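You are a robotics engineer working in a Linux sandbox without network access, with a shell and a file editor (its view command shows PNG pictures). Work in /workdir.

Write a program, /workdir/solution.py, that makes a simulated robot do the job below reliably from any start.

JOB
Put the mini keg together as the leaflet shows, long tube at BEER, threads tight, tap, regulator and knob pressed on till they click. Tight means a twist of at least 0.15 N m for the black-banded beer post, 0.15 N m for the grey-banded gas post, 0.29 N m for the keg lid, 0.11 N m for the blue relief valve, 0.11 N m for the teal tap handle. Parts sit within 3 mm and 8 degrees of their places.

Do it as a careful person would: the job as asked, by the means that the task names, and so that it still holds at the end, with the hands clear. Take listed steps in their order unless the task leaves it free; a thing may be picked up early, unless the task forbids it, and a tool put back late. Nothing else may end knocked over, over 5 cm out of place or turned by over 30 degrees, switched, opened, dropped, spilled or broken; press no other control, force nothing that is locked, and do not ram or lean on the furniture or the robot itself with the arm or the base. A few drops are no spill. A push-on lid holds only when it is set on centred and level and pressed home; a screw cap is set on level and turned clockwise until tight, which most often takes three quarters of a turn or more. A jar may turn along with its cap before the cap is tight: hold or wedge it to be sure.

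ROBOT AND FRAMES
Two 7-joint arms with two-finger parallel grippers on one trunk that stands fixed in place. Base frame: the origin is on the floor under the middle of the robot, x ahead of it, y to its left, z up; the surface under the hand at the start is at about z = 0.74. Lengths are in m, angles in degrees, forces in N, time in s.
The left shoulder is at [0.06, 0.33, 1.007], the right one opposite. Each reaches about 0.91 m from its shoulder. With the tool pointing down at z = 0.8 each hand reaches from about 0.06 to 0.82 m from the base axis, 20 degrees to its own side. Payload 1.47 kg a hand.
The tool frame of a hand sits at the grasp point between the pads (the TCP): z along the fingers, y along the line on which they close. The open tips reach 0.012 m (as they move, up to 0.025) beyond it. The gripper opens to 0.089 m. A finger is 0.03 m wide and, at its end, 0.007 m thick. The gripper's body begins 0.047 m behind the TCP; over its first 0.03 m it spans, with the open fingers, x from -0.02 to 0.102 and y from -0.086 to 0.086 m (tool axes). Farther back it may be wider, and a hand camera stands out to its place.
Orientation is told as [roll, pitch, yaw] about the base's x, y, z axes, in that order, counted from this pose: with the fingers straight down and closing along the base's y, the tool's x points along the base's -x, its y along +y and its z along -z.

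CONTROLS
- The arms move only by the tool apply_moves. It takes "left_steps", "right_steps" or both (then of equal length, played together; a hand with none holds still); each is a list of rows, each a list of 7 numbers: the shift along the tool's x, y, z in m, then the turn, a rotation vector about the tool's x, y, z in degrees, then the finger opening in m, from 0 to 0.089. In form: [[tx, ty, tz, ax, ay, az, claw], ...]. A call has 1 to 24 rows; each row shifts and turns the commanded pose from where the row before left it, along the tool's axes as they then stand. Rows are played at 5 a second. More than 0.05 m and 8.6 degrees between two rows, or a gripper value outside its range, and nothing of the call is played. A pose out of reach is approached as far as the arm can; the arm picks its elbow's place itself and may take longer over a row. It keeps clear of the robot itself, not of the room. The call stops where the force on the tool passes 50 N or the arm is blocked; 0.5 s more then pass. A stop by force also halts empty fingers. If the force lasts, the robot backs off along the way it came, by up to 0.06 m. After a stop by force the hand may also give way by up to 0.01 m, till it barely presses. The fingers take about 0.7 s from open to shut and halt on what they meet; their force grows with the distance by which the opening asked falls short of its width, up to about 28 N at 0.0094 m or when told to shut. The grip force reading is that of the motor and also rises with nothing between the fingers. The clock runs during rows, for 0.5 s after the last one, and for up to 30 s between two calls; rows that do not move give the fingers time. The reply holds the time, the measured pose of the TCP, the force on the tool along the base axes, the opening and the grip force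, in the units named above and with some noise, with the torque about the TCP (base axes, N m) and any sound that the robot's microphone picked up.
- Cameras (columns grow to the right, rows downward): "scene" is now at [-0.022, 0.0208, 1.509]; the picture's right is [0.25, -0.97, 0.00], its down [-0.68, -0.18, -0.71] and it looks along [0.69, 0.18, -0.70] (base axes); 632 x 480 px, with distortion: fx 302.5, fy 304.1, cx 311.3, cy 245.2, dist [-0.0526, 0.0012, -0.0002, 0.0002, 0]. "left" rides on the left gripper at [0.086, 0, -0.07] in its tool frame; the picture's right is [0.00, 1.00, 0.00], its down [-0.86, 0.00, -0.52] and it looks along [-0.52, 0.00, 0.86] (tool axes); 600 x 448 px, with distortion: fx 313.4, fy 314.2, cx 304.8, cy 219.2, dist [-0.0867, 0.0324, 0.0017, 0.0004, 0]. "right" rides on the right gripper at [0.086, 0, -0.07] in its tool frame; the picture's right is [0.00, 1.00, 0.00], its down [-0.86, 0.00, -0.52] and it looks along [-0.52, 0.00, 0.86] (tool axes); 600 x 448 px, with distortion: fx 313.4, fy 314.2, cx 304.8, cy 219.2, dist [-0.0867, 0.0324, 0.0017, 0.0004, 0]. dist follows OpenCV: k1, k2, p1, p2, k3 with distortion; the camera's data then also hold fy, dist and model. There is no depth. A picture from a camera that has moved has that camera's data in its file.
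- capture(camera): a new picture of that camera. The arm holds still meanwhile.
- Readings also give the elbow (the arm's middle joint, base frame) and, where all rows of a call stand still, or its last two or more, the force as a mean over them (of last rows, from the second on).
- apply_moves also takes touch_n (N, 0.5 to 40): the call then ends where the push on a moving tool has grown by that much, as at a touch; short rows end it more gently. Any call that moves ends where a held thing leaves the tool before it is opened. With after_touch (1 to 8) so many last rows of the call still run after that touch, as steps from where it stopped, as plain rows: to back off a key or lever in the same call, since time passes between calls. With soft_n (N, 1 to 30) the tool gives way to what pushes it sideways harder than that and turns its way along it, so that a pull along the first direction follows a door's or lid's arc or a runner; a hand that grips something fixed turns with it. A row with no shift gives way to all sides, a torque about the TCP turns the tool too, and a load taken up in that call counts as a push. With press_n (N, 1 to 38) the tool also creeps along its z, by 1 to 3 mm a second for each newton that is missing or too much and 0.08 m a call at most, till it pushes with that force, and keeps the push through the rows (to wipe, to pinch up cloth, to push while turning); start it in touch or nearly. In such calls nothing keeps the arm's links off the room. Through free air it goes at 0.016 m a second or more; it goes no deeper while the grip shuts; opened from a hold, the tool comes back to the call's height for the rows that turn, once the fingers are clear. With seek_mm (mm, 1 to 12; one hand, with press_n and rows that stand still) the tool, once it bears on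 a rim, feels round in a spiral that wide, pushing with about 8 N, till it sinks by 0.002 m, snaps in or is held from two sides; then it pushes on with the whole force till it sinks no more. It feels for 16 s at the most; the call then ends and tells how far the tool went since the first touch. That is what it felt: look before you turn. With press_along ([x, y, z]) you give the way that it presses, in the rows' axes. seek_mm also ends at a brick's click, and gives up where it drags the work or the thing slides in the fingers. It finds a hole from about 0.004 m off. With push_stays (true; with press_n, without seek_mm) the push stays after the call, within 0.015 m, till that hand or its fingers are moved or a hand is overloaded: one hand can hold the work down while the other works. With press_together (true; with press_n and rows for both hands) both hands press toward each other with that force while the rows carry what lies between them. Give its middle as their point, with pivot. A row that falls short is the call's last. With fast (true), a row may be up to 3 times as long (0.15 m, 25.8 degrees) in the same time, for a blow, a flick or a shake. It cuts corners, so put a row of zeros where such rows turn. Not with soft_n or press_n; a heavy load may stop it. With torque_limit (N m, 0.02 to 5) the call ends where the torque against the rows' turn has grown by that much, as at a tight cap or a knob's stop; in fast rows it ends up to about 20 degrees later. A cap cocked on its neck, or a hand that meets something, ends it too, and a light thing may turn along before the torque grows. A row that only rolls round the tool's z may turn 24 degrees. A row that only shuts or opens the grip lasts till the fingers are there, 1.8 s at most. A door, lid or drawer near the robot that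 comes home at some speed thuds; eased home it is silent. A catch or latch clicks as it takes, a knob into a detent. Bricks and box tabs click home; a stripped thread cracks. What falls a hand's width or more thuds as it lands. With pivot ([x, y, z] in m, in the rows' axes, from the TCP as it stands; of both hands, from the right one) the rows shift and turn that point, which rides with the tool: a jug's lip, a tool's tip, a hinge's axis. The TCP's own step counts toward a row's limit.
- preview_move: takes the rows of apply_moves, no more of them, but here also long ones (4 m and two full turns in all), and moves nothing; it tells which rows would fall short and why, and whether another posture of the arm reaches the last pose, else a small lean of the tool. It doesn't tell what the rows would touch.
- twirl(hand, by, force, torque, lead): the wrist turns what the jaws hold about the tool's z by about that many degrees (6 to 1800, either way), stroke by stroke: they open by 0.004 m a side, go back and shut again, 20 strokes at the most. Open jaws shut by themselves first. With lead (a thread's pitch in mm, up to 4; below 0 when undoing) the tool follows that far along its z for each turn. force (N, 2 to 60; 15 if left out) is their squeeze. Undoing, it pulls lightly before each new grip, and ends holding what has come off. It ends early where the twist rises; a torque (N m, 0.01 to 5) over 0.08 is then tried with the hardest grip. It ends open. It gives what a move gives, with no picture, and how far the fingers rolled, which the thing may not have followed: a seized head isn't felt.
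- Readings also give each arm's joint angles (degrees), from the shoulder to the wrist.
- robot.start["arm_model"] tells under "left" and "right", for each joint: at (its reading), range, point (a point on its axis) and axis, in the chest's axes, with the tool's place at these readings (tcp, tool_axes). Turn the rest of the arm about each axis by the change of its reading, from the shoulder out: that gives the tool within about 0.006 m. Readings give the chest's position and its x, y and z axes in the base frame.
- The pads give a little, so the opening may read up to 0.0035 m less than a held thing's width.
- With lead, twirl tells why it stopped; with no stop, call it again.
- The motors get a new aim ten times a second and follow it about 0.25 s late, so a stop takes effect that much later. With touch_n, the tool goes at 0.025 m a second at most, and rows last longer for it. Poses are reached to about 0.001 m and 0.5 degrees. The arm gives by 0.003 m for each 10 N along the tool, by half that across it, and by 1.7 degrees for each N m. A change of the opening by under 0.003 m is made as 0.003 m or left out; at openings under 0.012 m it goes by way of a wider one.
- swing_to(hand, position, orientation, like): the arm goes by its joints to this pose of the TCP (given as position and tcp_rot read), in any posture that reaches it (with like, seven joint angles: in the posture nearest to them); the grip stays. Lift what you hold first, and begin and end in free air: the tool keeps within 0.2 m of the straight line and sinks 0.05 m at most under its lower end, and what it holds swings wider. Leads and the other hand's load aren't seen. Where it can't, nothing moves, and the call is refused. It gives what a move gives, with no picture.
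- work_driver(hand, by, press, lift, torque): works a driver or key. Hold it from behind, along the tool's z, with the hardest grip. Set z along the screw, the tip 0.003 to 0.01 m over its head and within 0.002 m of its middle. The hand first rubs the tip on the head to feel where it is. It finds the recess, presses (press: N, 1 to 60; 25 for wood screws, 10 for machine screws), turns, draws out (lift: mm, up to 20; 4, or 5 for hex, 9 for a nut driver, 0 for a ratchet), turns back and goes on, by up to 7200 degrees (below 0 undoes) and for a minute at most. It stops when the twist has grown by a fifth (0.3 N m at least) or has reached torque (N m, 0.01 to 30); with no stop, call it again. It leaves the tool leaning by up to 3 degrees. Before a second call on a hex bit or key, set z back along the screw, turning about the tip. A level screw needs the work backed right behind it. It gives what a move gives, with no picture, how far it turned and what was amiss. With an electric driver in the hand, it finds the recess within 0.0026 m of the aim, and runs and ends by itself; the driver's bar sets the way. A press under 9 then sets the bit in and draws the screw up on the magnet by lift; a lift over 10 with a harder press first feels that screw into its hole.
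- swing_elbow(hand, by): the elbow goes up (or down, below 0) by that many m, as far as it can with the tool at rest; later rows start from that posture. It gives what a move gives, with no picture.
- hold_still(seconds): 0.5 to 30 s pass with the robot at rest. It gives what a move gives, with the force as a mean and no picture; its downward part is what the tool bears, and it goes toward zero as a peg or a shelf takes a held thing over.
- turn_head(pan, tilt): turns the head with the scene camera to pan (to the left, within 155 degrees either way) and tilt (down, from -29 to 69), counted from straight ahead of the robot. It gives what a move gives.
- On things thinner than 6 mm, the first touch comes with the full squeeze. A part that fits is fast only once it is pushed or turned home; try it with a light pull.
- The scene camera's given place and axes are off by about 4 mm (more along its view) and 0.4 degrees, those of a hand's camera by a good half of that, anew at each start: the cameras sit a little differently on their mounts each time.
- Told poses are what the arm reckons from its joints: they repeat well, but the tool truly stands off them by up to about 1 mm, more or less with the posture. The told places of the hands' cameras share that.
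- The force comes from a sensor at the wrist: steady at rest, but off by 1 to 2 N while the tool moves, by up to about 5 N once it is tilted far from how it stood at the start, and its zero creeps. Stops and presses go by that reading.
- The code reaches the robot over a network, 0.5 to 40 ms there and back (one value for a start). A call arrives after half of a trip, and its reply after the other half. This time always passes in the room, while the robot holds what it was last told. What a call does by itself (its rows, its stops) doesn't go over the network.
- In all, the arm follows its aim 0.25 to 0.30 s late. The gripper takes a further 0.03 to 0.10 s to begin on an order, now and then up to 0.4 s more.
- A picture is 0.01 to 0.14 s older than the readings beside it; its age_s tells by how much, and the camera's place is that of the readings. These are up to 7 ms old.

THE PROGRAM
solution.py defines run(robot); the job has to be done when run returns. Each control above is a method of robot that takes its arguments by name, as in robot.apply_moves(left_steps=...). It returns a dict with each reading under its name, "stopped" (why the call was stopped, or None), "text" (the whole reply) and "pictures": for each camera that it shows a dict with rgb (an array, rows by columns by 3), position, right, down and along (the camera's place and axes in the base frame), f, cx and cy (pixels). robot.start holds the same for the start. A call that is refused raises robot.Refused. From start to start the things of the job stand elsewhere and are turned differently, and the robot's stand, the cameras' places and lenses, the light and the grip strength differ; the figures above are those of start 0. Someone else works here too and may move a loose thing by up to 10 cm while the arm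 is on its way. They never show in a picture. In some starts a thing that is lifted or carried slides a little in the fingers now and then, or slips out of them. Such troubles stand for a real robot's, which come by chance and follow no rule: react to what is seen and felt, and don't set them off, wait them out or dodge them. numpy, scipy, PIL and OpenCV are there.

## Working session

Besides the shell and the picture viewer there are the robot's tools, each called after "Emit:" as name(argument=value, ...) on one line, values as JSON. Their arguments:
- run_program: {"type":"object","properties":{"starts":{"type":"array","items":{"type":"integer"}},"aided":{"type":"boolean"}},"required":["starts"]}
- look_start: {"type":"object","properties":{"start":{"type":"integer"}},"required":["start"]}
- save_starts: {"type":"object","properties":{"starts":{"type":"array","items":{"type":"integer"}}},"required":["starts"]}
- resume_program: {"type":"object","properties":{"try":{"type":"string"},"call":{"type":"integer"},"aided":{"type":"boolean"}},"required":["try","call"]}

Start 0 reads:
t: 0.0
left_position: [0.3088, 0.6436, 1.1333]
left_tcp_rot: [0.0, 0.0, 0.1]
left_contact_force: [0.0, 0.0, 0.0]
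left_wrist_torque: [0.0, 0.0, 0.0]
left_finger_gap: 0.0889
left_gripper_force: 0.0
left_joint angles: [-52.5, -13.7, 0.8, 104.0, 0.2, 89.7, 128.3]
left_elbow: [0.0493, 0.3151, 1.304]
right_position: [0.4531, -0.0943, 1.0364]
right_tcp_rot: [0.0, 0.0, 0.0]
right_contact_force: [0.0, 0.0, 0.0]
right_wrist_torque: [0.0, 0.0, 0.0]
right_finger_gap: 0.0889
right_gripper_force: 0.2
right_joint angles: [26.6, -4.1, 4.2, 110.0, 0.3, 74.0, -149.3]
right_elbow: [0.0871, -0.3121, 1.303]
chest position: [0.0001, 0.0, 1.007]
chest axes: [[1.0, 0.0004, 0.0], [-0.0004, 1.0, 0.0], [0.0, 0.0, 1.0]]
head pan, tilt: [14.5, 44.4]
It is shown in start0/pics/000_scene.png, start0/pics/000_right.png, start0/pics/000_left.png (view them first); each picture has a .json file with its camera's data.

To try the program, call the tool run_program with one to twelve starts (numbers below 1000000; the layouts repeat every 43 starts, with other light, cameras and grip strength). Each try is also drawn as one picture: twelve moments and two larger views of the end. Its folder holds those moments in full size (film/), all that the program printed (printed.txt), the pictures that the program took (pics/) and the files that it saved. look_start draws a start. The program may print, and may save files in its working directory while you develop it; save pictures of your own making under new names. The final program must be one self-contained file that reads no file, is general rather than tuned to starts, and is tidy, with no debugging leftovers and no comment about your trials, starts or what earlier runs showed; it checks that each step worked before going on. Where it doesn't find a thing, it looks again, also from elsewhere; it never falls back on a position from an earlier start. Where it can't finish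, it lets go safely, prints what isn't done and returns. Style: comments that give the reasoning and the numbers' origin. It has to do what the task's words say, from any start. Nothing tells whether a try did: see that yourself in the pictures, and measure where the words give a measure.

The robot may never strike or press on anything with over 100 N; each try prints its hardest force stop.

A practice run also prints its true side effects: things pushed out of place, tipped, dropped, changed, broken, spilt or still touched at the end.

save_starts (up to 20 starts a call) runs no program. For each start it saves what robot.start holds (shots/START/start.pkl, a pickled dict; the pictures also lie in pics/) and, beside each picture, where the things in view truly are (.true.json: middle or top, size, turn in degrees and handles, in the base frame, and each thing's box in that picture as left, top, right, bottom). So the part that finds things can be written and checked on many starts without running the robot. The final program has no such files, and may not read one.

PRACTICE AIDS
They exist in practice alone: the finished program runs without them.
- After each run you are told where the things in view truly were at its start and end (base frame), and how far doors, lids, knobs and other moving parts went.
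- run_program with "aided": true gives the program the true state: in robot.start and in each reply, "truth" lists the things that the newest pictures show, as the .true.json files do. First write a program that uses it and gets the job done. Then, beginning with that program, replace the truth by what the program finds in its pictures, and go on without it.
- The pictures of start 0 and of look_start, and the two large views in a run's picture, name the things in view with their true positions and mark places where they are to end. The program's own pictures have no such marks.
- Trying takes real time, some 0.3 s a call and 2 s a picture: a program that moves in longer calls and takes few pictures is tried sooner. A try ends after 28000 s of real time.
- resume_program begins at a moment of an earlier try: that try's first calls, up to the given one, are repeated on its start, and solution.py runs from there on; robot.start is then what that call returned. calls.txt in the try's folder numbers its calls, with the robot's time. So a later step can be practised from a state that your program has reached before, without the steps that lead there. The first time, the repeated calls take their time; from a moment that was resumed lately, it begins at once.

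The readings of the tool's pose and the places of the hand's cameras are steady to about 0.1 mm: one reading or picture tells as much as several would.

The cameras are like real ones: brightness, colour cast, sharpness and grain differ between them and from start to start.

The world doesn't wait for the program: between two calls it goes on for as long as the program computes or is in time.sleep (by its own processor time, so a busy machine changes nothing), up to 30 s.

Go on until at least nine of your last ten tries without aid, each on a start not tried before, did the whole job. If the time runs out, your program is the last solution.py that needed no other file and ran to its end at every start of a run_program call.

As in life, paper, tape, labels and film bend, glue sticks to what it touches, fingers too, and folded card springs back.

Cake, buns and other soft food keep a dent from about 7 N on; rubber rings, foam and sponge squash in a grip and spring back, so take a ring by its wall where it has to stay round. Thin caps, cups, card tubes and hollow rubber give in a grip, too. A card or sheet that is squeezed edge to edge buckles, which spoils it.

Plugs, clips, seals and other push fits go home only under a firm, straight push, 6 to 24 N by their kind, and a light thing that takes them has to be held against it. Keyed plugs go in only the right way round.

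```bash
cd /workdir; ls -laR . | head -50; cat start0/pics/*.json; nproc; python3 -c "import cv2, numpy, scipy; print(cv2.__version__, numpy.__version__, scipy.__version__)"
```

```text
.:
total 16
drwxr-xr-x  4 agent agent 4096 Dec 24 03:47 .
drwxr-xr-x 22 root  root  4096 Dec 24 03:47 ..
drwxr-xr-x  2 agent agent 4096 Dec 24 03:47 pics
drwxr-xr-x  3 agent agent 4096 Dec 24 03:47 start0

./pics:
total 8
drwxr-xr-x 2 agent agent 4096 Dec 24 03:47 .
drwxr-xr-x 4 agent agent 4096 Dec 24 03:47 ..

./start0:
total 12
drwxr-xr-x 3 agent agent 4096 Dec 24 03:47 .
drwxr-xr-x 4 agent agent 4096 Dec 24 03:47 ..
drwxr-xr-x 2 agent agent 4096 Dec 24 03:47 pics

./start0/pics:
total 1212
drwxr-xr-x 2 agent agent   4096 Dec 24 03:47 .
drwxr-xr-x 3 agent agent   4096 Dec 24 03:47 ..
-rw-r--r-- 1 agent agent    273 Jan  1  1970 000_left.json
-rw-r--r-- 1 agent agent 368759 Jan  1  1970 000_left.png
-rw-r--r-- 1 agent agent    274 Jan  1  1970 000_right.json
-rw-r--r-- 1 agent agent 369136 Jan  1  1970 000_right.png
-rw-r--r-- 1 agent agent    276 Jan  1  1970 000_scene.json
-rw-r--r-- 1 agent agent 472109 Jan  1  1970 000_scene.png
{"position": [0.2237, 0.6429, 1.2034], "right": [-0.0011, 1.0, -0.0008], "down": [0.857, 0.0013, 0.5154], "along": [0.5154, -0.0001, -0.857], "f": 313.4, "cx": 304.8, "cy": 219.2, "fy": 314.2, "dist": [-0.0867, 0.0324, 0.0017, 0.0004, 0], "model": "radial", "age_s": 0.033}{"position": [0.3685, -0.095, 1.1076], "right": [-0.0005, 1.0, -0.001], "down": [0.8571, 0.0009, 0.5152], "along": [0.5152, -0.0007, -0.8571], "f": 313.4, "cx": 304.8, "cy": 219.2, "fy": 314.2, "dist": [-0.0867, 0.0324, 0.0017, 0.0004, 0], "model": "radial", "age_s": 0.019}{"position": [-0.022, 0.0208, 1.509], "right": [0.2514, -0.9679, 0.0], "down": [-0.6774, -0.1759, -0.7142], "along": [0.6913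, 0.1795, -0.6999], "f": 302.5, "cx": 311.3, "cy": 245.2, "fy": 304.1, "dist": [-0.0526, 0.0012, -0.0002, 0.0002, 0], "model": "radial", "age_s": 0.028}2
4.12.0 2.3.5 1.16.1
```

View /workdir/start0/pics/000_scene.png

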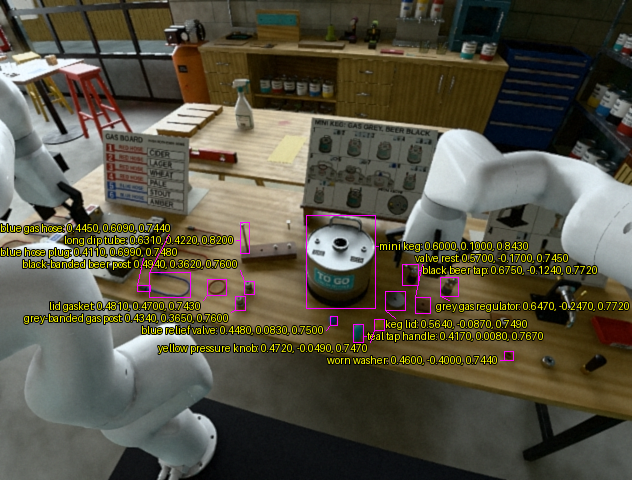

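View /workdir/start0/pics/000_right.png

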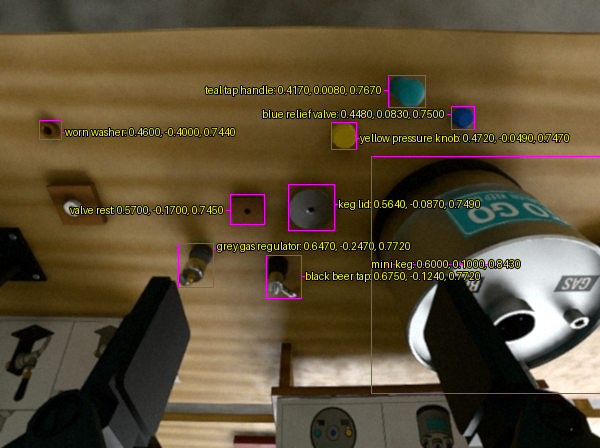

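View /workdir/start0/pics/000_left.png

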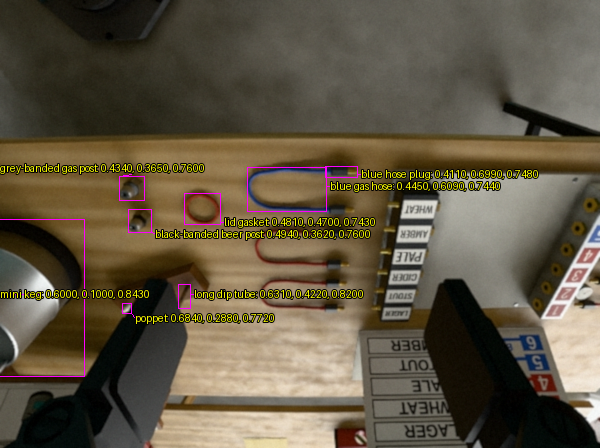

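Emit:
save_starts(starts=[0,1,2,3,4,5,6,7,8,9,10,11])

```text
shots/0: start.pkl, pics/000_scene.true.json, pics/000_right.true.json, pics/000_left.true.json
shots/1: start.pkl, pics/000_scene.true.json, pics/000_right.true.json, pics/000_left.true.json
shots/2: start.pkl, pics/000_scene.true.json, pics/000_right.true.json, pics/000_left.true.json
shots/3: start.pkl, pics/000_scene.true.json, pics/000_right.true.json, pics/000_left.true.json
shots/4: start.pkl, pics/000_scene.true.json, pics/000_right.true.json, pics/000_left.true.json
shots/5: start.pkl, pics/000_scene.true.json, pics/000_right.true.json, pics/000_left.true.json
shots/6: start.pkl, pics/000_scene.true.json, pics/000_right.true.json, pics/000_left.true.json
shots/7: start.pkl, pics/000_scene.true.json, pics/000_right.true.json, pics/000_left.true.json
shots/8: start.pkl, pics/000_scene.true.json, pics/000_right.true.json, pics/000_left.true.json
shots/9: start.pkl, pics/000_scene.true.json, pics/000_right.true.json, pics/000_left.true.json
shots/10: start.pkl, pics/000_scene.true.json, pics/000_right.true.json, pics/000_left.true.json
shots/11: start.pkl, pics/000_scene.true.json, pics/000_right.true.json, pics/000_left.true.json
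```

```bash
cd /workdir; ls -la shots/0 shots/0/pics; python3 -c "
import json,pickle
for c in ['scene','right','left']:
    print(c); 
    d=json.load(open(f'shots/0/pics/000_{c}.true.json'))
    for x in (d if isinstance(d,list) else d.items()): print('  ',x)
s=pickle.load(open('shots/0/start.pkl','rb'))
for k,v in s.items():
    if k=='pictures':
        for c,p in v.items(): print(c,{a:(b if a!='rgb' else b.shape) for a,b in p.items()})
    else: print(k,':',v)
"
```

```text
shots/0:
total 2484
drwxr-xr-x  3 agent agent    4096 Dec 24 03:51 .
drwxr-xr-x 14 agent agent    4096 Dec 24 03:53 ..
drwxr-xr-x  2 agent agent    4096 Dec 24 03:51 pics
-rw-r--r--  1 agent agent 2527935 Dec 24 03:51 start.pkl

shots/0/pics:
total 1224
drwxr-xr-x 2 agent agent   4096 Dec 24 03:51 .
drwxr-xr-x 3 agent agent   4096 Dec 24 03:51 ..
-rw-r--r-- 1 agent agent    273 Jan  1  1970 000_left.json
-rw-r--r-- 1 agent agent 373579 Jan  1  1970 000_left.png
-rw-r--r-- 1 agent agent   2601 Jan  1  1970 000_left.true.json
-rw-r--r-- 1 agent agent    274 Jan  1  1970 000_right.json
-rw-r--r-- 1 agent agent 374426 Jan  1  1970 000_right.png
-rw-r--r-- 1 agent agent   2629 Jan  1  1970 000_right.true.json
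-rw-r--r-- 1 agent agent    276 Jan  1  1970 000_scene.json
-rw-r--r-- 1 agent agent 465146 Jan  1  1970 000_scene.png
-rw-r--r-- 1 agent agent   2806 Jan  1  1970 000_scene.true.json
scene
   ('time_s', 0.0)
   ('things', [{'name': 'long dip tube', 'centre': [0.631, 0.422, 0.82], 'size': [0.014, 0.014, 0.145], 'yaw': -68.0, 'tilt': 0, 'foot_top_z': [0.748, 0.893], 'box': [240, 222, 249, 253]}, {'name': 'poppet', 'centre': [0.684, 0.288, 0.772], 'size': [0.012, 0.012, 0.025], 'yaw': -68.0, 'tilt': 0, 'foot_top_z': [0.76, 0.785]}, {'name': 'lid gasket', 'centre': [0.481, 0.47, 0.743], 'size': [0.058, 0.058, 0.006], 'yaw': -91.0, 'tilt': 0, 'foot_top_z': [0.74, 0.746], 'box': [207, 279, 226, 295]}, {'name': 'black-banded beer post', 'centre': [0.494, 0.362, 0.76], 'size': [0.024, 0.028, 0.04], 'yaw': 5.0, 'tilt': 0, 'foot_top_z': [0.74, 0.78], 'box': [244, 281, 254, 294]}, {'name': 'black beer tap', 'centre': [0.675, -0.124, 0.772], 'size': [0.032, 0.064, 0.064], 'yaw': 134.0, 'tilt': 0, 'foot_top_z': [0.74, 0.804], 'box': [402, 264, 418, 285]}, {'name': 'grey-banded gas post', 'centre': [0.434, 0.365, 0.76], 'size': [0.024, 0.028, 0.04], 'yaw': -41.0, 'tilt': 0, 'foot_top_z': [0.74, 0.78], 'box': [235, 296, 245, 310]}, {'name': 'grey gas regulator', 'centre': [0.647, -0.247, 0.772], 'size': [0.032, 0.041, 0.064], 'yaw': 47.0, 'tilt': 0, 'foot_top_z': [0.74, 0.803], 'box': [440, 277, 458, 296]}, {'name': 'keg lid', 'centre': [0.564, -0.087, 0.749], 'size': [0.058, 0.058, 0.018], 'yaw': 41.0, 'tilt': 0, 'foot_top_z': [0.74, 0.758], 'box': [385, 291, 405, 310]}, {'name': 'blue relief valve', 'centre': [0.448, 0.083, 0.75], 'size': [0.021, 0.021, 0.021], 'yaw': -118.0, 'tilt': 0, 'foot_top_z': [0.74, 0.761], 'box': [330, 316, 337, 325]}, {'name': 'teal tap handle', 'centre':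 [0.417, 0.008, 0.767], 'size': [0.026, 0.026, 0.055], 'yaw': -8.0, 'tilt': 0, 'foot_top_z': [0.74, 0.795], 'box': [353, 324, 363, 342]}, {'name': 'yellow pressure knob', 'centre': [0.472, -0.049, 0.747], 'size': [0.028, 0.027, 0.015], 'yaw': 163.0, 'tilt': 0, 'foot_top_z': [0.74, 0.755], 'box': [374, 319, 384, 330]}, {'name': 'valve rest', 'centre': [0.57, -0.17, 0.745], 'size': [0.04, 0.04, 0.01], 'yaw': -90.0, 'tilt': 0, 'foot_top_z': [0.74, 0.75], 'box': [415, 297, 430, 313]}, {'name': 'mini keg', 'centre': [0.6, 0.1, 0.843], 'size': [0.204, 0.204, 0.207], 'yaw': -90.0, 'tilt': 0, 'foot_top_z': [0.74, 0.947], 'box': [306, 215, 375, 308]}, {'name': 'blue hose plug', 'centre': [0.411, 0.699, 0.748], 'size': [0.018, 0.016, 0.049], 'yaw': 0.0, 'tilt': 90, 'foot_top_z': [0.74, 0.756], 'box': [137, 285, 150, 291]}, {'name': 'blue gas hose', 'centre': [0.445, 0.609, 0.744], 'corners': [[0.411, 0.676, 0.748], [0.42, 0.562, 0.743], [0.468, 0.564, 0.743], [0.479, 0.676, 0.748]], 'top_z': 0.748, 'box': [149, 272, 190, 297]}, {'name': 'worn washer', 'centre': [0.46, -0.4, 0.744], 'size': [0.02, 0.019, 0.008], 'yaw': -90.0, 'tilt': 0, 'foot_top_z': [0.74, 0.748], 'box': [504, 351, 513, 360]}])
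right
   ('time_s', 0.0)
   ('things', [{'name': 'long dip tube', 'centre': [0.631, 0.422, 0.82], 'size': [0.014, 0.014, 0.145], 'yaw': -68.0, 'tilt': 0, 'foot_top_z': [0.748, 0.893]}, {'name': 'poppet', 'centre': [0.684, 0.288, 0.772], 'size': [0.012, 0.012, 0.025], 'yaw': -68.0, 'tilt': 0, 'foot_top_z': [0.76, 0.785]}, {'name': 'lid gasket', 'centre': [0.481, 0.47, 0.743], 'size': [0.058, 0.058, 0.006], 'yaw': -91.0, 'tilt': 0, 'foot_top_z': [0.74, 0.746]}, {'name': 'black-banded beer post', 'centre': [0.494, 0.362, 0.76], 'size': [0.024, 0.028, 0.04], 'yaw': 5.0, 'tilt': 0, 'foot_top_z': [0.74, 0.78]}, {'name': 'black beer tap', 'centre': [0.675, -0.124, 0.772], 'size': [0.032, 0.064, 0.064], 'yaw': 134.0, 'tilt': 0, 'foot_top_z': [0.74, 0.804], 'box': [266, 255, 301, 298]}, {'name': 'grey-banded gas post', 'centre': [0.434, 0.365, 0.76], 'size': [0.024, 0.028, 0.04], 'yaw': -41.0, 'tilt': 0, 'foot_top_z': [0.74, 0.78]}, {'name': 'grey gas regulator', 'centre': [0.647, -0.247, 0.772], 'size': [0.032, 0.041, 0.064], 'yaw': 47.0, 'tilt': 0, 'foot_top_z': [0.74, 0.803], 'box': [178, 243, 213, 287]}, {'name': 'keg lid', 'centre': [0.564, -0.087, 0.749], 'size': [0.058, 0.058, 0.018], 'yaw': 41.0, 'tilt': 0, 'foot_top_z': [0.74, 0.758], 'box': [288, 184, 334, 230]}, {'name': 'blue relief valve', 'centre': [0.448, 0.083, 0.75], 'size': [0.021, 0.021, 0.021], 'yaw': -118.0, 'tilt': 0, 'foot_top_z': [0.74, 0.761], 'box': [451, 106, 474, 129]}, {'name': 'teal tap handle', 'centre': [0.417, 0.008, 0.767], 'size': [0.026, 0.026, 0.055], 'yaw': -8.0, 'tilt': 0, 'foot_top_z': [0.74, 0.795], 'box': [388, 75, 425, 107]}, {'name': 'yellow pressure knob', 'centre': [0.472, -0.049, 0.747], 'size': [0.028, 0.027, 0.015], 'yaw': 163.0, 'tilt': 0, 'foot_top_z': [0.74, 0.755], 'box': [331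, 122, 356, 149]}, {'name': 'valve rest', 'centre': [0.57, -0.17, 0.745], 'size': [0.04, 0.04, 0.01], 'yaw': -90.0, 'tilt': 0, 'foot_top_z': [0.74, 0.75], 'box': [230, 194, 264, 224]}, {'name': 'mini keg', 'centre': [0.6, 0.1, 0.843], 'size': [0.204, 0.204, 0.207], 'yaw': -90.0, 'tilt': 0, 'foot_top_z': [0.74, 0.947], 'box': [371, 156, 612, 393]}, {'name': 'blue hose plug', 'centre': [0.411, 0.699, 0.748], 'size': [0.018, 0.016, 0.049], 'yaw': 0.0, 'tilt': 90, 'foot_top_z': [0.74, 0.756]}, {'name': 'blue gas hose', 'centre': [0.445, 0.609, 0.744], 'corners': [[0.411, 0.676, 0.748], [0.42, 0.562, 0.743], [0.468, 0.564, 0.743], [0.479, 0.676, 0.748]], 'top_z': 0.748}, {'name': 'worn washer', 'centre': [0.46, -0.4, 0.744], 'size': [0.02, 0.019, 0.008], 'yaw': -90.0, 'tilt': 0, 'foot_top_z': [0.74, 0.748], 'box': [39, 120, 61, 139]}])
left
   ('time_s', 0.0)
   ('things', [{'name': 'long dip tube', 'centre': [0.631, 0.422, 0.82], 'size': [0.014, 0.014, 0.145], 'yaw': -68.0, 'tilt': 0, 'foot_top_z': [0.748, 0.893], 'box': [178, 284, 190, 308]}, {'name': 'poppet', 'centre': [0.684, 0.288, 0.772], 'size': [0.012, 0.012, 0.025], 'yaw': -68.0, 'tilt': 0, 'foot_top_z': [0.76, 0.785], 'box': [122, 303, 131, 313]}, {'name': 'lid gasket', 'centre': [0.481, 0.47, 0.743], 'size': [0.058, 0.058, 0.006], 'yaw': -91.0, 'tilt': 0, 'foot_top_z': [0.74, 0.746], 'box': [184, 193, 220, 224]}, {'name': 'black-banded beer post', 'centre': [0.494, 0.362, 0.76], 'size': [0.024, 0.028, 0.04], 'yaw': 5.0, 'tilt': 0, 'foot_top_z': [0.74, 0.78], 'box': [128, 209, 151, 232]}, {'name': 'black beer tap', 'centre': [0.675, -0.124, 0.772], 'size': [0.032, 0.064, 0.064], 'yaw': 134.0, 'tilt': 0, 'foot_top_z': [0.74, 0.804]}, {'name': 'grey-banded gas post', 'centre': [0.434, 0.365, 0.76], 'size': [0.024, 0.028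, 0.04], 'yaw': -41.0, 'tilt': 0, 'foot_top_z': [0.74, 0.78], 'box': [119, 176, 144, 200]}, {'name': 'grey gas regulator', 'centre': [0.647, -0.247, 0.772], 'size': [0.032, 0.041, 0.064], 'yaw': 47.0, 'tilt': 0, 'foot_top_z': [0.74, 0.803]}, {'name': 'keg lid', 'centre': [0.564, -0.087, 0.749], 'size': [0.058, 0.058, 0.018], 'yaw': 41.0, 'tilt': 0, 'foot_top_z': [0.74, 0.758]}, {'name': 'blue relief valve', 'centre': [0.448, 0.083, 0.75], 'size': [0.021, 0.021, 0.021], 'yaw': -118.0, 'tilt': 0, 'foot_top_z': [0.74, 0.761]}, {'name': 'teal tap handle', 'centre': [0.417, 0.008, 0.767], 'size': [0.026, 0.026, 0.055], 'yaw': -8.0, 'tilt': 0, 'foot_top_z': [0.74, 0.795]}, {'name': 'yellow pressure knob', 'centre': [0.472, -0.049, 0.747], 'size': [0.028, 0.027, 0.015], 'yaw': 163.0, 'tilt': 0, 'foot_top_z': [0.74, 0.755]}, {'name': 'valve rest', 'centre': [0.57, -0.17, 0.745], 'size': [0.04, 0.04, 0.01], 'yaw': -90.0, 'tilt': 0, 'foot_top_z': [0.74, 0.75]}, {'name': 'mini keg', 'centre': [0.6, 0.1, 0.843], 'size': [0.204, 0.204, 0.207], 'yaw': -90.0, 'tilt': 0, 'foot_top_z': [0.74, 0.947], 'box': [-2, 219, 84, 376]}, {'name': 'blue hose plug', 'centre': [0.411, 0.699, 0.748], 'size': [0.018, 0.016, 0.049], 'yaw': 0.0, 'tilt': 90, 'foot_top_z': [0.74, 0.756], 'box': [325, 166, 357, 177]}, {'name': 'blue gas hose', 'centre': [0.445, 0.609, 0.744], 'corners': [[0.411, 0.676, 0.748], [0.42, 0.562, 0.743], [0.468, 0.564, 0.743], [0.479, 0.676, 0.748]], 'top_z': 0.748, 'box': [247, 167, 326, 211]}, {'name': 'worn washer', 'centre': [0.46, -0.4, 0.744], 'size': [0.02, 0.019, 0.008], 'yaw': -90.0, 'tilt': 0, 'foot_top_z': [0.74, 0.748]}])
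stopped : None
text : t: 0.0
left_position: [0.3088, 0.6436, 1.1333]
left_tcp_rot: [0.0, 0.0, 0.1]
left_contact_force: [0.0, 0.0, 0.0]
left_wrist_torque: [0.0, 0.0, 0.0]
left_finger_gap: 0.0889
left_gripper_force: 0.0
left_joint angles: [-52.5, -13.7, 0.8, 104.0, 0.2, 89.7, 128.3]
left_elbow: [0.0493, 0.3151, 1.304]
right_position: [0.4531, -0.0943, 1.0364]
right_tcp_rot: [0.0, 0.0, 0.0]
right_contact_force: [0.0, 0.0, 0.0]
right_wrist_torque: [0.0, 0.0, 0.0]
right_finger_gap: 0.0889
right_gripper_force: 0.2
right_joint angles: [26.6, -4.1, 4.2, 110.0, 0.3, 74.0, -149.3]
right_elbow: [0.0871, -0.3121, 1.303]
chest position: [0.0001, 0.0, 1.007]
chest axes: [[1.0, 0.0004, 0.0], [-0.0004, 1.0, 0.0], [0.0, 0.0, 1.0]]
head pan, tilt: [14.5, 44.4]
t : 0.0
left_position : [0.3088, 0.6436, 1.1333]
left_tcp_rot : [0.0, 0.0, 0.1]
left_contact_force : [0.0, 0.0, 0.0]
left_wrist_torque : [0.0, 0.0, 0.0]
left_finger_gap : 0.0889
left_gripper_force : 0.0
left_joint angles : [-52.5, -13.7, 0.8, 104.0, 0.2, 89.7, 128.3]
left_elbow : [0.0493, 0.3151, 1.304]
right_position : [0.4531, -0.0943, 1.0364]
right_tcp_rot : [0.0, 0.0, 0.0]
right_contact_force : [0.0, 0.0, 0.0]
right_wrist_torque : [0.0, 0.0, 0.0]
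right_finger_gap : 0.0889
right_gripper_force : 0.2
right_joint angles : [26.6, -4.1, 4.2, 110.0, 0.3, 74.0, -149.3]
right_elbow : [0.0871, -0.3121, 1.303]
chest position : [0.0001, 0.0, 1.007]
chest axes : [[1.0, 0.0004, 0.0], [-0.0004, 1.0, 0.0], [0.0, 0.0, 1.0]]
head pan, tilt : [14.5, 44.4]
scene {'position': array([-0.022 ,  0.0208,  1.509 ]), 'right': array([ 0.2514, -0.9679,  0.    ]), 'down': array([-0.6774, -0.1759, -0.7142]), 'along': array([ 0.6913,  0.1795, -0.6999]), 'f': 302.5, 'cx': 311.3, 'cy': 245.2, 'fy': 304.1, 'dist': array([-0.0526,  0.0012, -0.0002,  0.0002,  0.    ]), 'model': 'radial', 'age_s': 0.028, 'rgb': (480, 632, 3)}
right {'position': array([ 0.3685, -0.095 ,  1.1076]), 'right': array([-5.e-04,  1.e+00, -1.e-03]), 'down': array([0.8571, 0.0009, 0.5152]), 'along': array([ 5.152e-01, -7.000e-04, -8.571e-01]), 'f': 313.4, 'cx': 304.8, 'cy': 219.2, 'fy': 314.2, 'dist': array([-0.0867,  0.0324,  0.0017,  0.0004,  0.    ]), 'model': 'radial', 'age_s': 0.019, 'rgb': (448, 600, 3)}
left {'position': array([0.2237, 0.6429, 1.2034]), 'right': array([-1.1e-03,  1.0e+00, -8.0e-04]), 'down': array([0.857 , 0.0013, 0.5154]), 'along': array([ 5.154e-01, -1.000e-04, -8.570e-01]), 'f': 313.4, 'cx': 304.8, 'cy': 219.2, 'fy': 314.2, 'dist': array([-0.0867,  0.0324,  0.0017,  0.0004,  0.    ]), 'model': 'radial', 'age_s': 0.033, 'rgb': (448, 600, 3)}
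arm_model : {'left': {'at': [-52.52, -13.69, 0.84, 103.96, 0.2, 89.75, 128.35], 'range': [[-175.0, 175.0], [-116.0, 118.0], [-175.0, 175.0], [-3.0, 181.0], [-175.0, 175.0], [-95.0, 178.0], [-175.0, 175.0]], 'point': [[0.06, 0.33, 0.0], [0.06, 0.33, 0.0], [0.0178, 0.275, 0.2847], [0.0494, 0.315, 0.2971], [0.2621, 0.5839, 0.373], [0.2621, 0.5839, 0.373], [0.3092, 0.6435, 0.276]], 'axis': [[0.0, 0.0, -1.0], [-0.7936, 0.6085, 0.0], [0.144, 0.1878, -0.9716], [-0.7848, 0.6197, 0.0035], [-0.6197, -0.7848, 0.0047], [-0.7848, 0.6197, 0.0], [0.0002, 0.0002, 1.0]], 'slides': [False, False, False, False, False, False, False], 'tcp': [0.3092, 0.6435, 0.1262], 'tool_axes': [[-1.0, -0.0009, 0.0002], [-0.0009, 1.0, -0.0002], [-0.0002, -0.0002, -1.0]]}, 'right': {'at': [26.6, -4.05, 4.18, 110.04, 0.3, 74.02, -149.31], 'range': [[-175.0, 175.0], [-116.0, 118.0], [-175.0, 175.0], [-3.0, 181.0], [-175.0, 175.0], [-95.0, 178.0], [-175.0, 175.0]], 'point': [[0.06, -0.33, 0.0], [0.06, -0.33, 0.0], [0.0415, -0.3393, 0.2923], [0.0865, -0.3125, 0.296], [0.3878, -0.1332, 0.2761], [0.3878, -0.1332, 0.2761], [0.4531, -0.0944, 0.1791]], 'axis': [[0.0, 0.0, 1.0], [-0.4478, 0.8942, 0.0], [-0.0632, -0.0316, 0.9975], [-0.5116, 0.8592, -0.0052], [0.8267, 0.4906, -0.2755], [-0.5103, 0.86, -0.0001], [-0.0002, -0.0002, -1.0]], 'slides': [False, False, False, False, False, False, False], 'tcp': [0.4531, -0.0944, 0.0293], 'tool_axes': [[-1.0, 0.0, 0.0002], [0.0, 1.0, -0.0002], [-0.0002, -0.0002, -1.0]]}}
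```

```bash
cd /workdir; mkdir -p tmp; python3 -c "
import json,pickle
from PIL import Image
im=Image.open('shots/0/pics/000_scene.png').crop((290,105,460,235)).resize((1360,1040),Image.LANCZOS); im.save('tmp/a.png')
W=Image.new('RGB',(632*3,480*2))
for i in range(6):
    W.paste(Image.open(f'shots/{i+1}/pics/000_scene.png'),(632*(i%3),480*(i//3)))
W.save('tmp/b.png')
for s in range(12):
    print('---',s)
    seen={}
    for c in ['scene','right','left']:
        d=json.load(open(f'shots/{s}/pics/000_{c}.true.json'))
        for t in d['things']: seen[t['name']]=t
    for n,t in seen.items():
        print('  ',n,t['centre'],t.get('size'),t.get('yaw'),t.get('tilt'))
" | head -120
```

```text
--- 0
   long dip tube [0.631, 0.422, 0.82] [0.014, 0.014, 0.145] -68.0 0
   poppet [0.684, 0.288, 0.772] [0.012, 0.012, 0.025] -68.0 0
   lid gasket [0.481, 0.47, 0.743] [0.058, 0.058, 0.006] -91.0 0
   black-banded beer post [0.494, 0.362, 0.76] [0.024, 0.028, 0.04] 5.0 0
   black beer tap [0.675, -0.124, 0.772] [0.032, 0.064, 0.064] 134.0 0
   grey-banded gas post [0.434, 0.365, 0.76] [0.024, 0.028, 0.04] -41.0 0
   grey gas regulator [0.647, -0.247, 0.772] [0.032, 0.041, 0.064] 47.0 0
   keg lid [0.564, -0.087, 0.749] [0.058, 0.058, 0.018] 41.0 0
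   blue relief valve [0.448, 0.083, 0.75] [0.021, 0.021, 0.021] -118.0 0
   teal tap handle [0.417, 0.008, 0.767] [0.026, 0.026, 0.055] -8.0 0
   yellow pressure knob [0.472, -0.049, 0.747] [0.028, 0.027, 0.015] 163.0 0
   valve rest [0.57, -0.17, 0.745] [0.04, 0.04, 0.01] -90.0 0
   mini keg [0.6, 0.1, 0.843] [0.204, 0.204, 0.207] -90.0 0
   blue hose plug [0.411, 0.699, 0.748] [0.018, 0.016, 0.049] 0.0 90
   blue gas hose [0.445, 0.609, 0.744] None None None
   worn washer [0.46, -0.4, 0.744] [0.02, 0.019, 0.008] -90.0 0
--- 1
   long dip tube [0.676, 0.338, 0.82] [0.014, 0.014, 0.145] -67.0 0
   poppet [0.732, 0.205, 0.772] [0.012, 0.012, 0.025] -67.0 0
   short dip tube [0.704, 0.18, 0.759] [0.014, 0.014, 0.039] 6.0 0
   lid gasket [0.56, 0.244, 0.743] [0.058, 0.058, 0.006] -131.0 0
   black-banded beer post [0.774, 0.019, 0.76] [0.024, 0.028, 0.04] 49.0 0
   black beer tap [0.676, -0.108, 0.772] [0.032, 0.064, 0.064] 85.0 0
   grey-banded gas post [0.419, 0.013, 0.76] [0.024, 0.028, 0.04] -97.0 0
   grey gas regulator [0.61, -0.137, 0.772] [0.032, 0.041, 0.064] 3.0 0
   keg lid [0.773, -0.123, 0.749] [0.058, 0.058, 0.018] -39.0 0
   blue relief valve [0.426, -0.205, 0.75] [0.021, 0.021, 0.021] -98.0 0
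   teal tap handle [0.685, -0.221, 0.767] [0.026, 0.026, 0.055] 60.0 0
   yellow pressure knob [0.491, -0.24, 0.747] [0.028, 0.027, 0.015] -19.0 0
   valve rest [0.57, -0.22, 0.745] [0.04, 0.04, 0.01] -90.0 0
   mini keg [0.6, 0.05, 0.843] [0.204, 0.204, 0.207] -90.0 0
   new washer [0.56, -0.45, 0.756] [0.02, 0.019, 0.008] -90.0 0
--- 2
   long dip tube [0.696, 0.306, 0.82] [0.014, 0.014, 0.145] -101.0 0
   poppet [0.669, 0.165, 0.772] [0.012, 0.012, 0.025] -101.0 0
   short dip tube [0.667, 0.102, 0.759] [0.014, 0.014, 0.039] -91.0 0
   lid gasket [0.562, 0.207, 0.743] [0.058, 0.058, 0.006] -52.0 0
   black-banded beer post [0.814, 0.259, 0.76] [0.024, 0.028, 0.04] 111.0 0
   black beer tap [0.754, -0.206, 0.772] [0.032, 0.064, 0.064] 123.0 0
   grey-banded gas post [0.554, 0.106, 0.76] [0.024, 0.028, 0.04] 50.0 0
   grey gas regulator [0.711, -0.399, 0.772] [0.032, 0.041, 0.064] -54.0 0
   keg lid [0.621, -0.209, 0.749] [0.058, 0.058, 0.018] -111.0 0
   blue relief valve [0.48, 0.003, 0.75] [0.021, 0.021, 0.021] 71.0 0
   teal tap handle [0.457, -0.095, 0.767] [0.026, 0.026, 0.055] -50.0 0
   yellow pressure knob [0.527, -0.414, 0.747] [0.028, 0.027, 0.015] 106.0 0
   mini keg [0.65, -0.05, 0.843] [0.204, 0.204, 0.207] -90.0 0
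   valve rest [0.62, -0.32, 0.745] [0.04, 0.04, 0.01] -90.0 0
   tube stand [0.683, 0.235, 0.754] [0.19, 0.06, 0.028] -101.0 0
--- 3
   long dip tube [0.517, 0.353, 0.82] [0.014, 0.014, 0.145] -70.0 0
   poppet [0.566, 0.218, 0.772] [0.012, 0.012, 0.025] -70.0 0
   short dip tube [0.603, 0.434, 0.759] [0.014, 0.014, 0.039] 154.0 0
   lid gasket [0.385, 0.221, 0.743] [0.058, 0.058, 0.006] -34.0 0
   black-banded beer post [0.394, 0.078, 0.76] [0.024, 0.028, 0.04] 176.0 0
   black beer tap [0.702, -0.032, 0.772] [0.032, 0.064, 0.064] 29.0 0
   grey-banded gas post [0.766, 0.401, 0.76] [0.024, 0.028, 0.04] -159.0 0
   grey gas regulator [0.708, -0.261, 0.772] [0.032, 0.041, 0.064] 10.0 0
   keg lid [0.565, -0.129, 0.749] [0.058, 0.058, 0.018] -72.0 0
   blue relief valve [0.409, -0.206, 0.75] [0.021, 0.021, 0.021] -14.0 0
   teal tap handle [0.664, -0.103, 0.767] [0.026, 0.026, 0.055] -63.0 0
   yellow pressure knob [0.363, -0.165, 0.747] [0.028, 0.027, 0.015] -70.0 0
   mini keg [0.55, 0.05, 0.843] [0.204, 0.204, 0.207] -90.0 0
   valve rest [0.52, -0.22, 0.745] [0.04, 0.04, 0.01] -90.0 0
   tube stand [0.542, 0.286, 0.754] [0.19, 0.06, 0.028] -70.0 0
--- 4
   long dip tube [0.546, 0.333, 0.82] [0.014, 0.014, 0.145] -83.0 0
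   poppet [0.564, 0.19, 0.772] [0.012, 0.012, 0.025] -83.0 0
   short dip tube [0.708, 0.191, 0.759] [0.014, 0.014, 0.039] 43.0 0
   lid gasket [0.372, 0.007, 0.743] [0.058, 0.058, 0.006] 172.0 0
   black beer tap [0.56, -0.149, 0.772] [0.032, 0.064, 0.064] -84.0 0
   grey-banded gas post [0.763, 0.209, 0.76] [0.024, 0.028, 0.04] -144.0 0
   grey gas regulator [0.614, -0.235, 0.772] [0.032, 0.041, 0.064] -152.0 0
   keg lid [0.473, -0.348, 0.749] [0.058, 0.058, 0.018] -99.0 0
   blue relief valve [0.42, -0.213, 0.75] [0.021, 0.021, 0.021] -38.0 0
   teal tap handle [0.343, -0.142, 0.767] [0.026, 0.026, 0.055] -110.0 0
   yellow pressure knob [0.488, -0.209, 0.747] [0.028, 0.027, 0.015] 22.0 0
   mini keg [0.55, 0.0, 0.843] [0.204, 0.204, 0.207] -90.0 0
   valve rest [0.52, -0.27, 0.745] [0.04, 0.04, 0.01] -90.0 0
   tube stand [0.555, 0.262, 0.754] [0.19, 0.06, 0.028] -83.0 0
--- 5
   long dip tube [0.633, 0.296, 0.82] [0.014, 0.014, 0.145] -91.0 0
   poppet [0.631, 0.152, 0.772] [0.012, 0.012, 0.025] -91.0 0
   short dip tube [0.782, 0.148, 0.759] [0.014, 0.014, 0.039] -72.0 0
   lid gasket [0.382, 0.082, 0.743] [0.058, 0.058, 0.006] 19.0 0
   black-banded beer post [0.45, 0.269, 0.76] [0.024, 0.028, 0.04] 0.0 0
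   black beer tap [0.573, -0.216, 0.772] [0.032, 0.064, 0.064] -36.0 0
   grey-banded gas post [0.538, 0.143, 0.76] [0.024, 0.028, 0.04] -162.0 0
   grey gas regulator [0.593, -0.403, 0.772] [0.032, 0.041, 0.064] -170.0 0
   keg lid [0.442, -0.256, 0.749] [0.058, 0.058, 0.018] 92.0 0
   blue relief valve [0.418, -0.15, 0.75] [0.021, 0.021, 0.021] -47.0 0
   teal tap handle [0.346, -0.142, 0.767] [0.026, 0.026, 0.055] -172.0 0
   yellow pressure knob [0.415, -0.385, 0.747] [0.028, 0.027, 0.015] 43.0 0
   valve rest [0.52, -0.32, 0.745] [0.04, 0.04, 0.01] -90.0 0
   mini keg [0.55, -0.05, 0.843] [0.204, 0.204, 0.207] -90.0 0
   worn washer [0.41, -0.55, 0.744] [0.02, 0.019, 0.008] -90.0 0
--- 6
   long dip tube [0.539, 0.307, 0.82] [0.014, 0.014, 0.145] -87.0 0
   poppet [0.546, 0.163, 0.772] [0.012, 0.012, 0.025] -87.0 0
   short dip tube [0.692, 0.247, 0.759] [0.014, 0.014, 0.039] 64.0 0
   lid gasket [0.623, 0.404, 0.743] [0.058, 0.058, 0.006] -72.0 0
   black-banded beer post [0.431, 0.2, 0.76] [0.024, 0.028, 0.04] -57.0 0
   black beer tap [0.465, -0.156, 0.772] [0.032, 0.064, 0.064] 144.0 0
   grey-banded gas post [0.469, 0.346, 0.76] [0.024, 0.028, 0.04] -79.0 0
   grey gas regulator [0.575, -0.29, 0.772] [0.032, 0.041, 0.064] 1.0 0
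   keg lid [0.658, -0.21, 0.749] [0.058, 0.058, 0.018] 1.0 0
   blue relief valve [0.556, -0.166, 0.75] [0.021, 0.021, 0.021] 55.0 0
   teal tap handle [0.737, -0.248, 0.767] [0.026, 0.026, 0.055] -173.0 0
   yellow pressure knob [0.381, -0.235, 0.747] [0.028, 0.027, 0.015] 34.0 0
   tube stand [0.542, 0.235, 0.754] [0.19, 0.06, 0.028] -87.0 0
   mini keg [0.55, 0.0, 0.843] [0.204, 0.204, 0.207] -90.0 0
   valve rest [0.52, -0.27, 0.745] [0.04, 0.04, 0.01] -90.0 0
--- 7
   long dip tube [0.608, 0.312, 0.82] [0.014, 0.014, 0.145] -112.0 0
   poppet [0.554, 0.178, 0.772] [0.012, 0.012, 0.025] -112.0 0
   short dip tube [0.746, 0.245, 0.759] [0.014, 0.014, 0.039] -14.0 0
   lid gasket [0.408, 0.244, 0.743] [0.058, 0.058, 0.006] 100.0 0
   black-banded beer post [0.718, 0.168, 0.76] [0.024, 0.028, 0.04] 13.0 0
   black beer tap [0.602, -0.221, 0.772] [0.032, 0.064, 0.064] -137.0 0
   grey gas regulator [0.435, -0.338, 0.772] [0.032, 0.041, 0.064] -64.0 0
```

View /workdir/tmp/a.png

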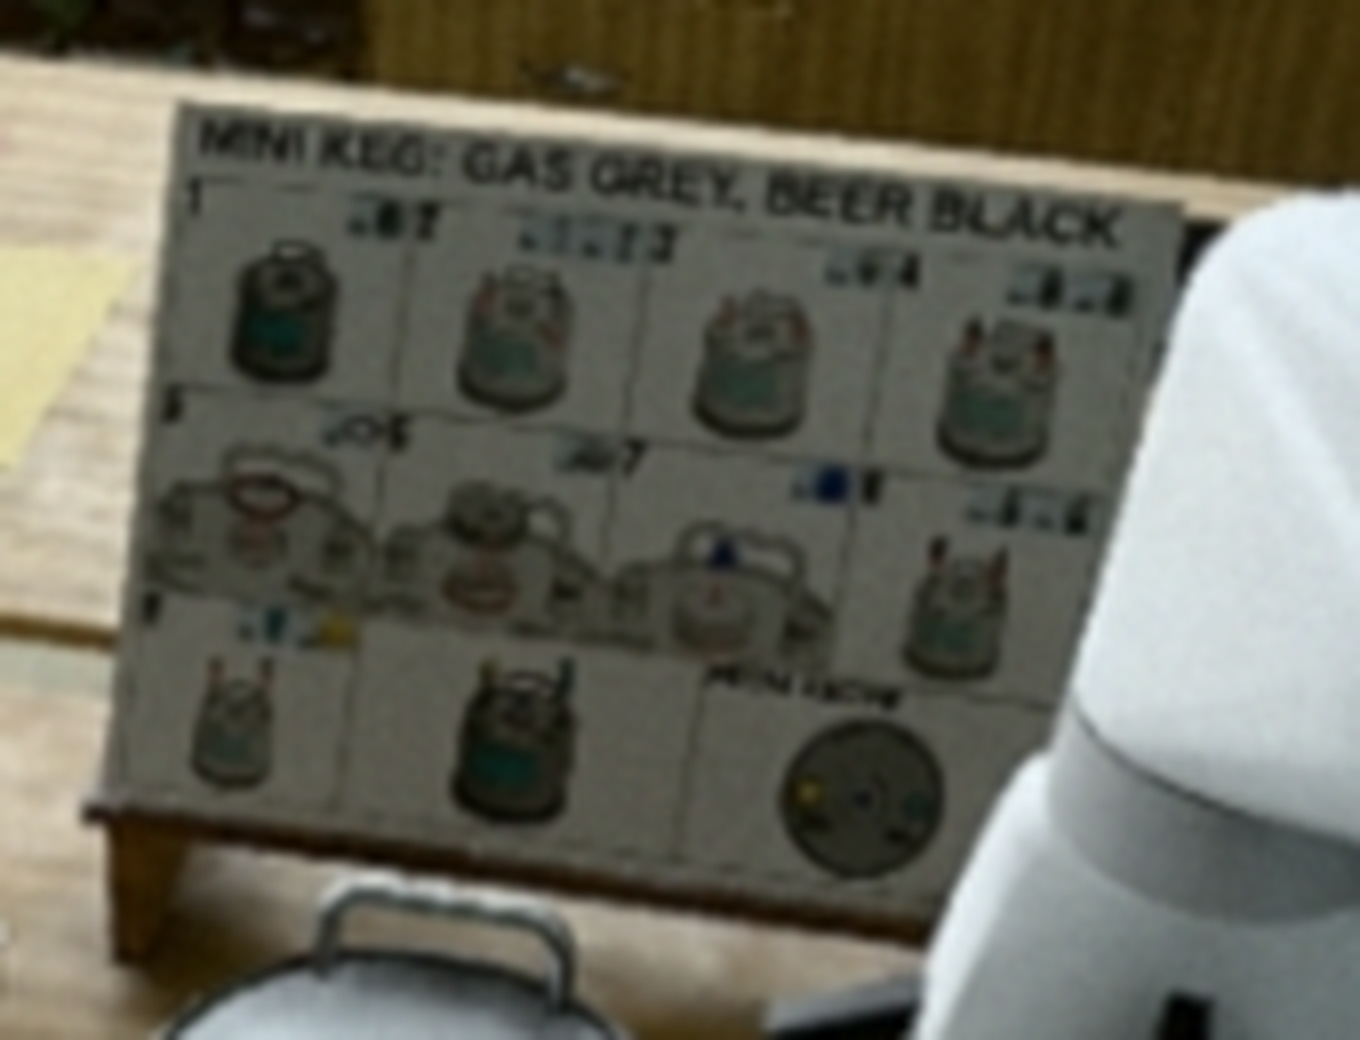

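View /workdir/tmp/b.png

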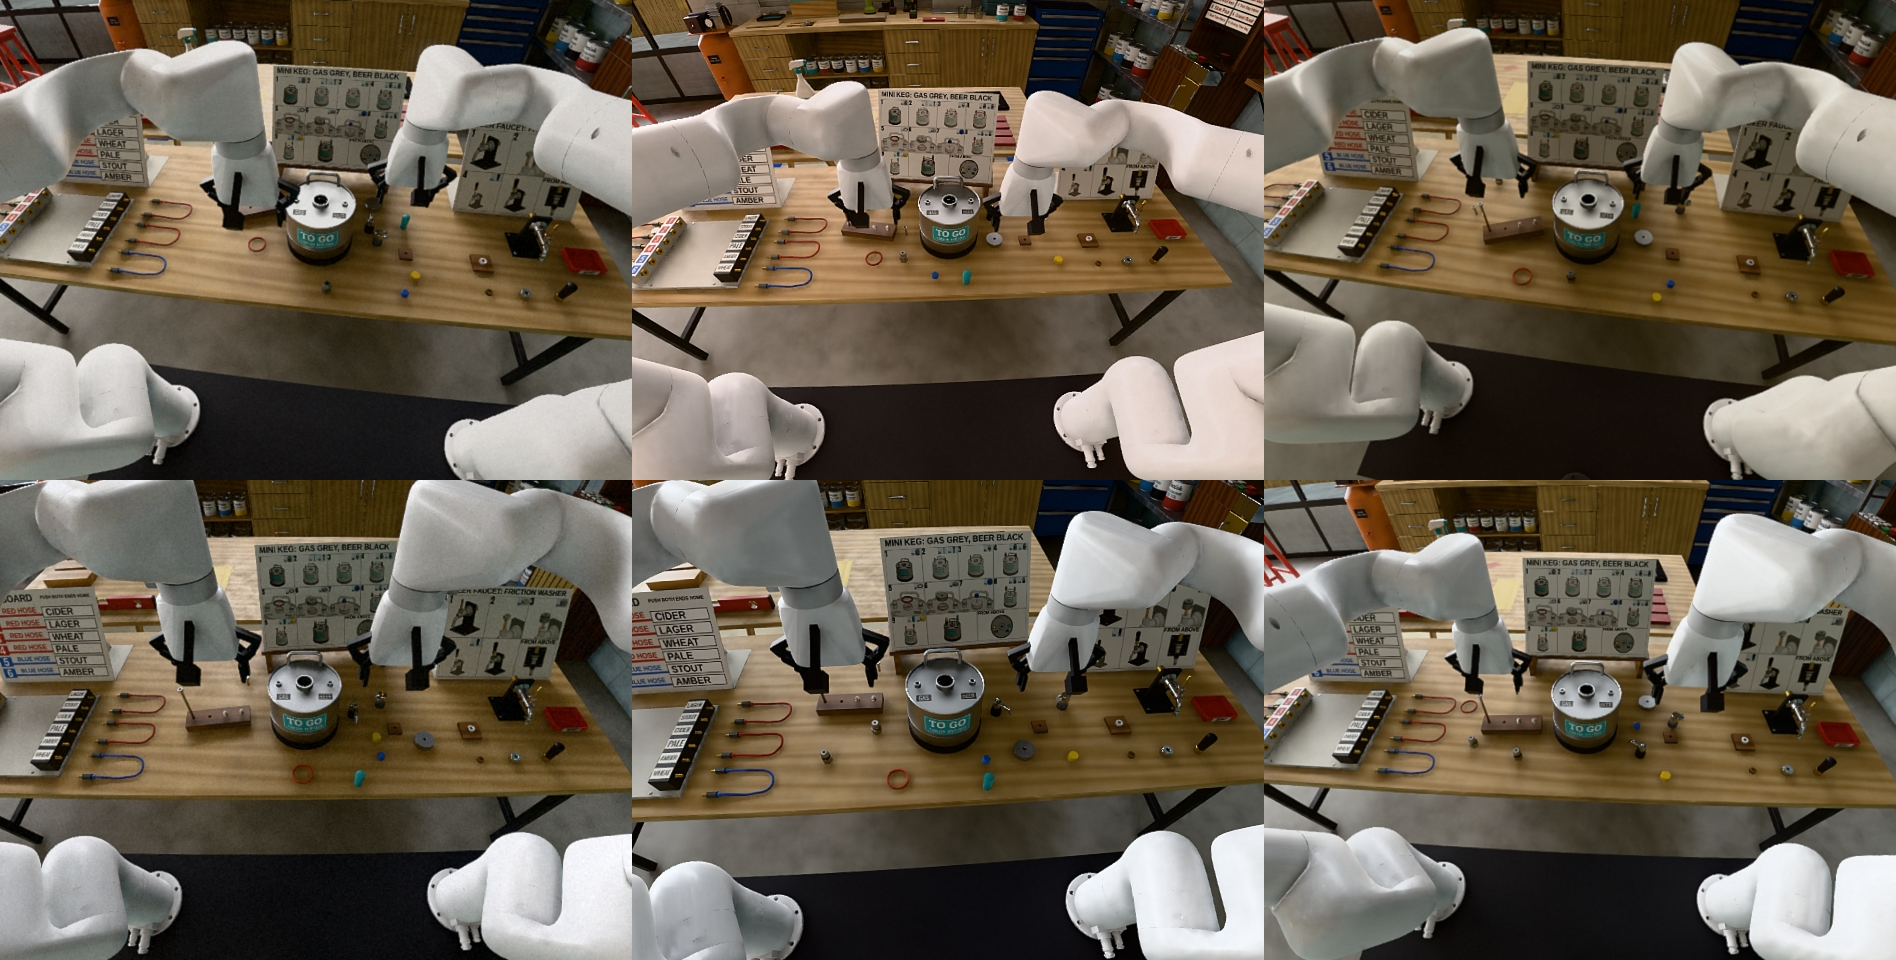

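Emit:
save_starts(starts=[12,13,14,15,16,17,18,19,20,21,22,23,24,25,26,27,28,29,30,31])

```text
shots/12: start.pkl, pics/000_scene.true.json, pics/000_right.true.json, pics/000_left.true.json
shots/13: start.pkl, pics/000_scene.true.json, pics/000_right.true.json, pics/000_left.true.json
shots/14: start.pkl, pics/000_scene.true.json, pics/000_right.true.json, pics/000_left.true.json
shots/15: start.pkl, pics/000_scene.true.json, pics/000_right.true.json, pics/000_left.true.json
shots/16: start.pkl, pics/000_scene.true.json, pics/000_right.true.json, pics/000_left.true.json
shots/17: start.pkl, pics/000_scene.true.json, pics/000_right.true.json, pics/000_left.true.json
shots/18: start.pkl, pics/000_scene.true.json, pics/000_right.true.json, pics/000_left.true.json
shots/19: start.pkl, pics/000_scene.true.json, pics/000_right.true.json, pics/000_left.true.json
shots/20: start.pkl, pics/000_scene.true.json, pics/000_right.true.json, pics/000_left.true.json
shots/21: start.pkl, pics/000_scene.true.json, pics/000_right.true.json, pics/000_left.true.json
shots/22: start.pkl, pics/000_scene.true.json, pics/000_right.true.json, pics/000_left.true.json
shots/23: start.pkl, pics/000_scene.true.json, pics/000_right.true.json, pics/000_left.true.json
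shots/24: start.pkl, pics/000_scene.true.json, pics/000_right.true.json, pics/000_left.true.json
shots/25: start.pkl, pics/000_scene.true.json, pics/000_right.true.json, pics/000_left.true.json
shots/26: start.pkl, pics/000_scene.true.json, pics/000_right.true.json, pics/000_left.true.json
shots/27: start.pkl, pics/000_scene.true.json, pics/000_right.true.json, pics/000_left.true.json
shots/28: start.pkl, pics/000_scene.true.json, pics/000_right.true.json, pics/000_left.true.json
shots/29: start.pkl, pics/000_scene.true.json, pics/000_right.true.json, pics/000_left.true.json
shots/30: start.pkl, pics/000_scene.true.json, pics/000_right.true.json, pics/000_left.true.json
shots/31: start.pkl, pics/000_scene.true.json, pics/000_right.true.json, pics/000_left.true.json
```

```bash
cd /workdir; cat > tmp/base.py <<'EOF'
import numpy as np, cv2
from scipy.spatial.transform import Rotation as Rot
R0 = np.diag([-1.0, 1.0, -1.0])
def rot(rpy):
    return Rot.from_euler('xyz', rpy, degrees=True).as_matrix() @ R0
def rpy_of(R):
    return Rot.from_matrix(R @ R0.T).as_euler('xyz', degrees=True)
class Bot:
    def __init__(s, robot):
        s.r = robot; s.last = robot.start; s.n = 0
    def pose(s, h):
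        return np.array(s.last[h + '_position'], float), rot(s.last[h + '_tcp_rot'])
    def rows(s, h, p, R, claw, step=0.045, ang=8.0):
        p0, Ra = s.pose(h)
        rv = Rot.from_matrix(Ra.T @ R).as_rotvec()
        n = int(max(1, np.ceil(np.linalg.norm(p - p0) / step), np.ceil(np.degrees(np.linalg.norm(rv)) / ang)))
        out = []; Rc = Ra
        for i in range(n):
            d = Rc.T @ (p - p0) / n
            out.append([*map(float, d), *map(float, np.degrees(rv / n)), float(claw)])
            Rc = Rc @ Rot.from_rotvec(rv / n).as_matrix()
        return out
    def go(s, h, p, rpy, claw=0.089, step=0.045, **k):
        rows = s.rows(h, np.array(p, float), rot(rpy), claw, step)
        for i in range(0, len(rows), 24):
            s.last = s.r.apply_moves(**{h + '_steps': rows[i:i + 24]}, **k)
            if s.last['stopped']: break
        print('go', h, np.round(p, 4), rpy, '->', s.last[h + '_position'], s.last[h + '_tcp_rot'], s.last['stopped'], 't', s.last['t'], s.last[h+'_joint angles'])
        return s.last
    def cap(s, c):
        s.last = s.r.capture(camera=c)
        return s.last['pictures'][c]
EOF
cat tmp/base.py > solution.py; cat >> solution.py <<'EOF'
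def run(robot):
    b = Bot(robot)
    print([x for x in dir(robot) if not x.startswith('_')])
    r = b.go('right', [0.5, 0.0, 1.12], [0, 0, 0])
    print(r['text']); print(r.keys(), r['pictures'].keys())
    for (x, y, z, pit) in [(0.62, 0.1, 1.12, -35), (0.74, 0.2, 1.12, -45), (0.74, 0.1, 1.12, -45), (0.74, 0.0, 1.12, -45), (0.74, 0.0, 1.04, -40), (0.74, 0.1, 1.04, -40), (0.74, 0.2, 1.04, -40)]:
        b.go('right', [x, y, z], [0, pit, 0])
        r = b.cap('right')
    print(b.last['text']); print(b.last.keys())
    b.go('right', [0.6, 0.1, 1.1], [0, 0, 0]); b.cap('right')
    b.go('right', [0.58, 0.1, 1.02], [0, 0, 0]); b.cap('right')
    b.go('right', [0.58, 0.1, 1.05], [0, 30, 0]); b.cap('right')
    b.cap('scene')
EOF
```

```text
(no output)
```

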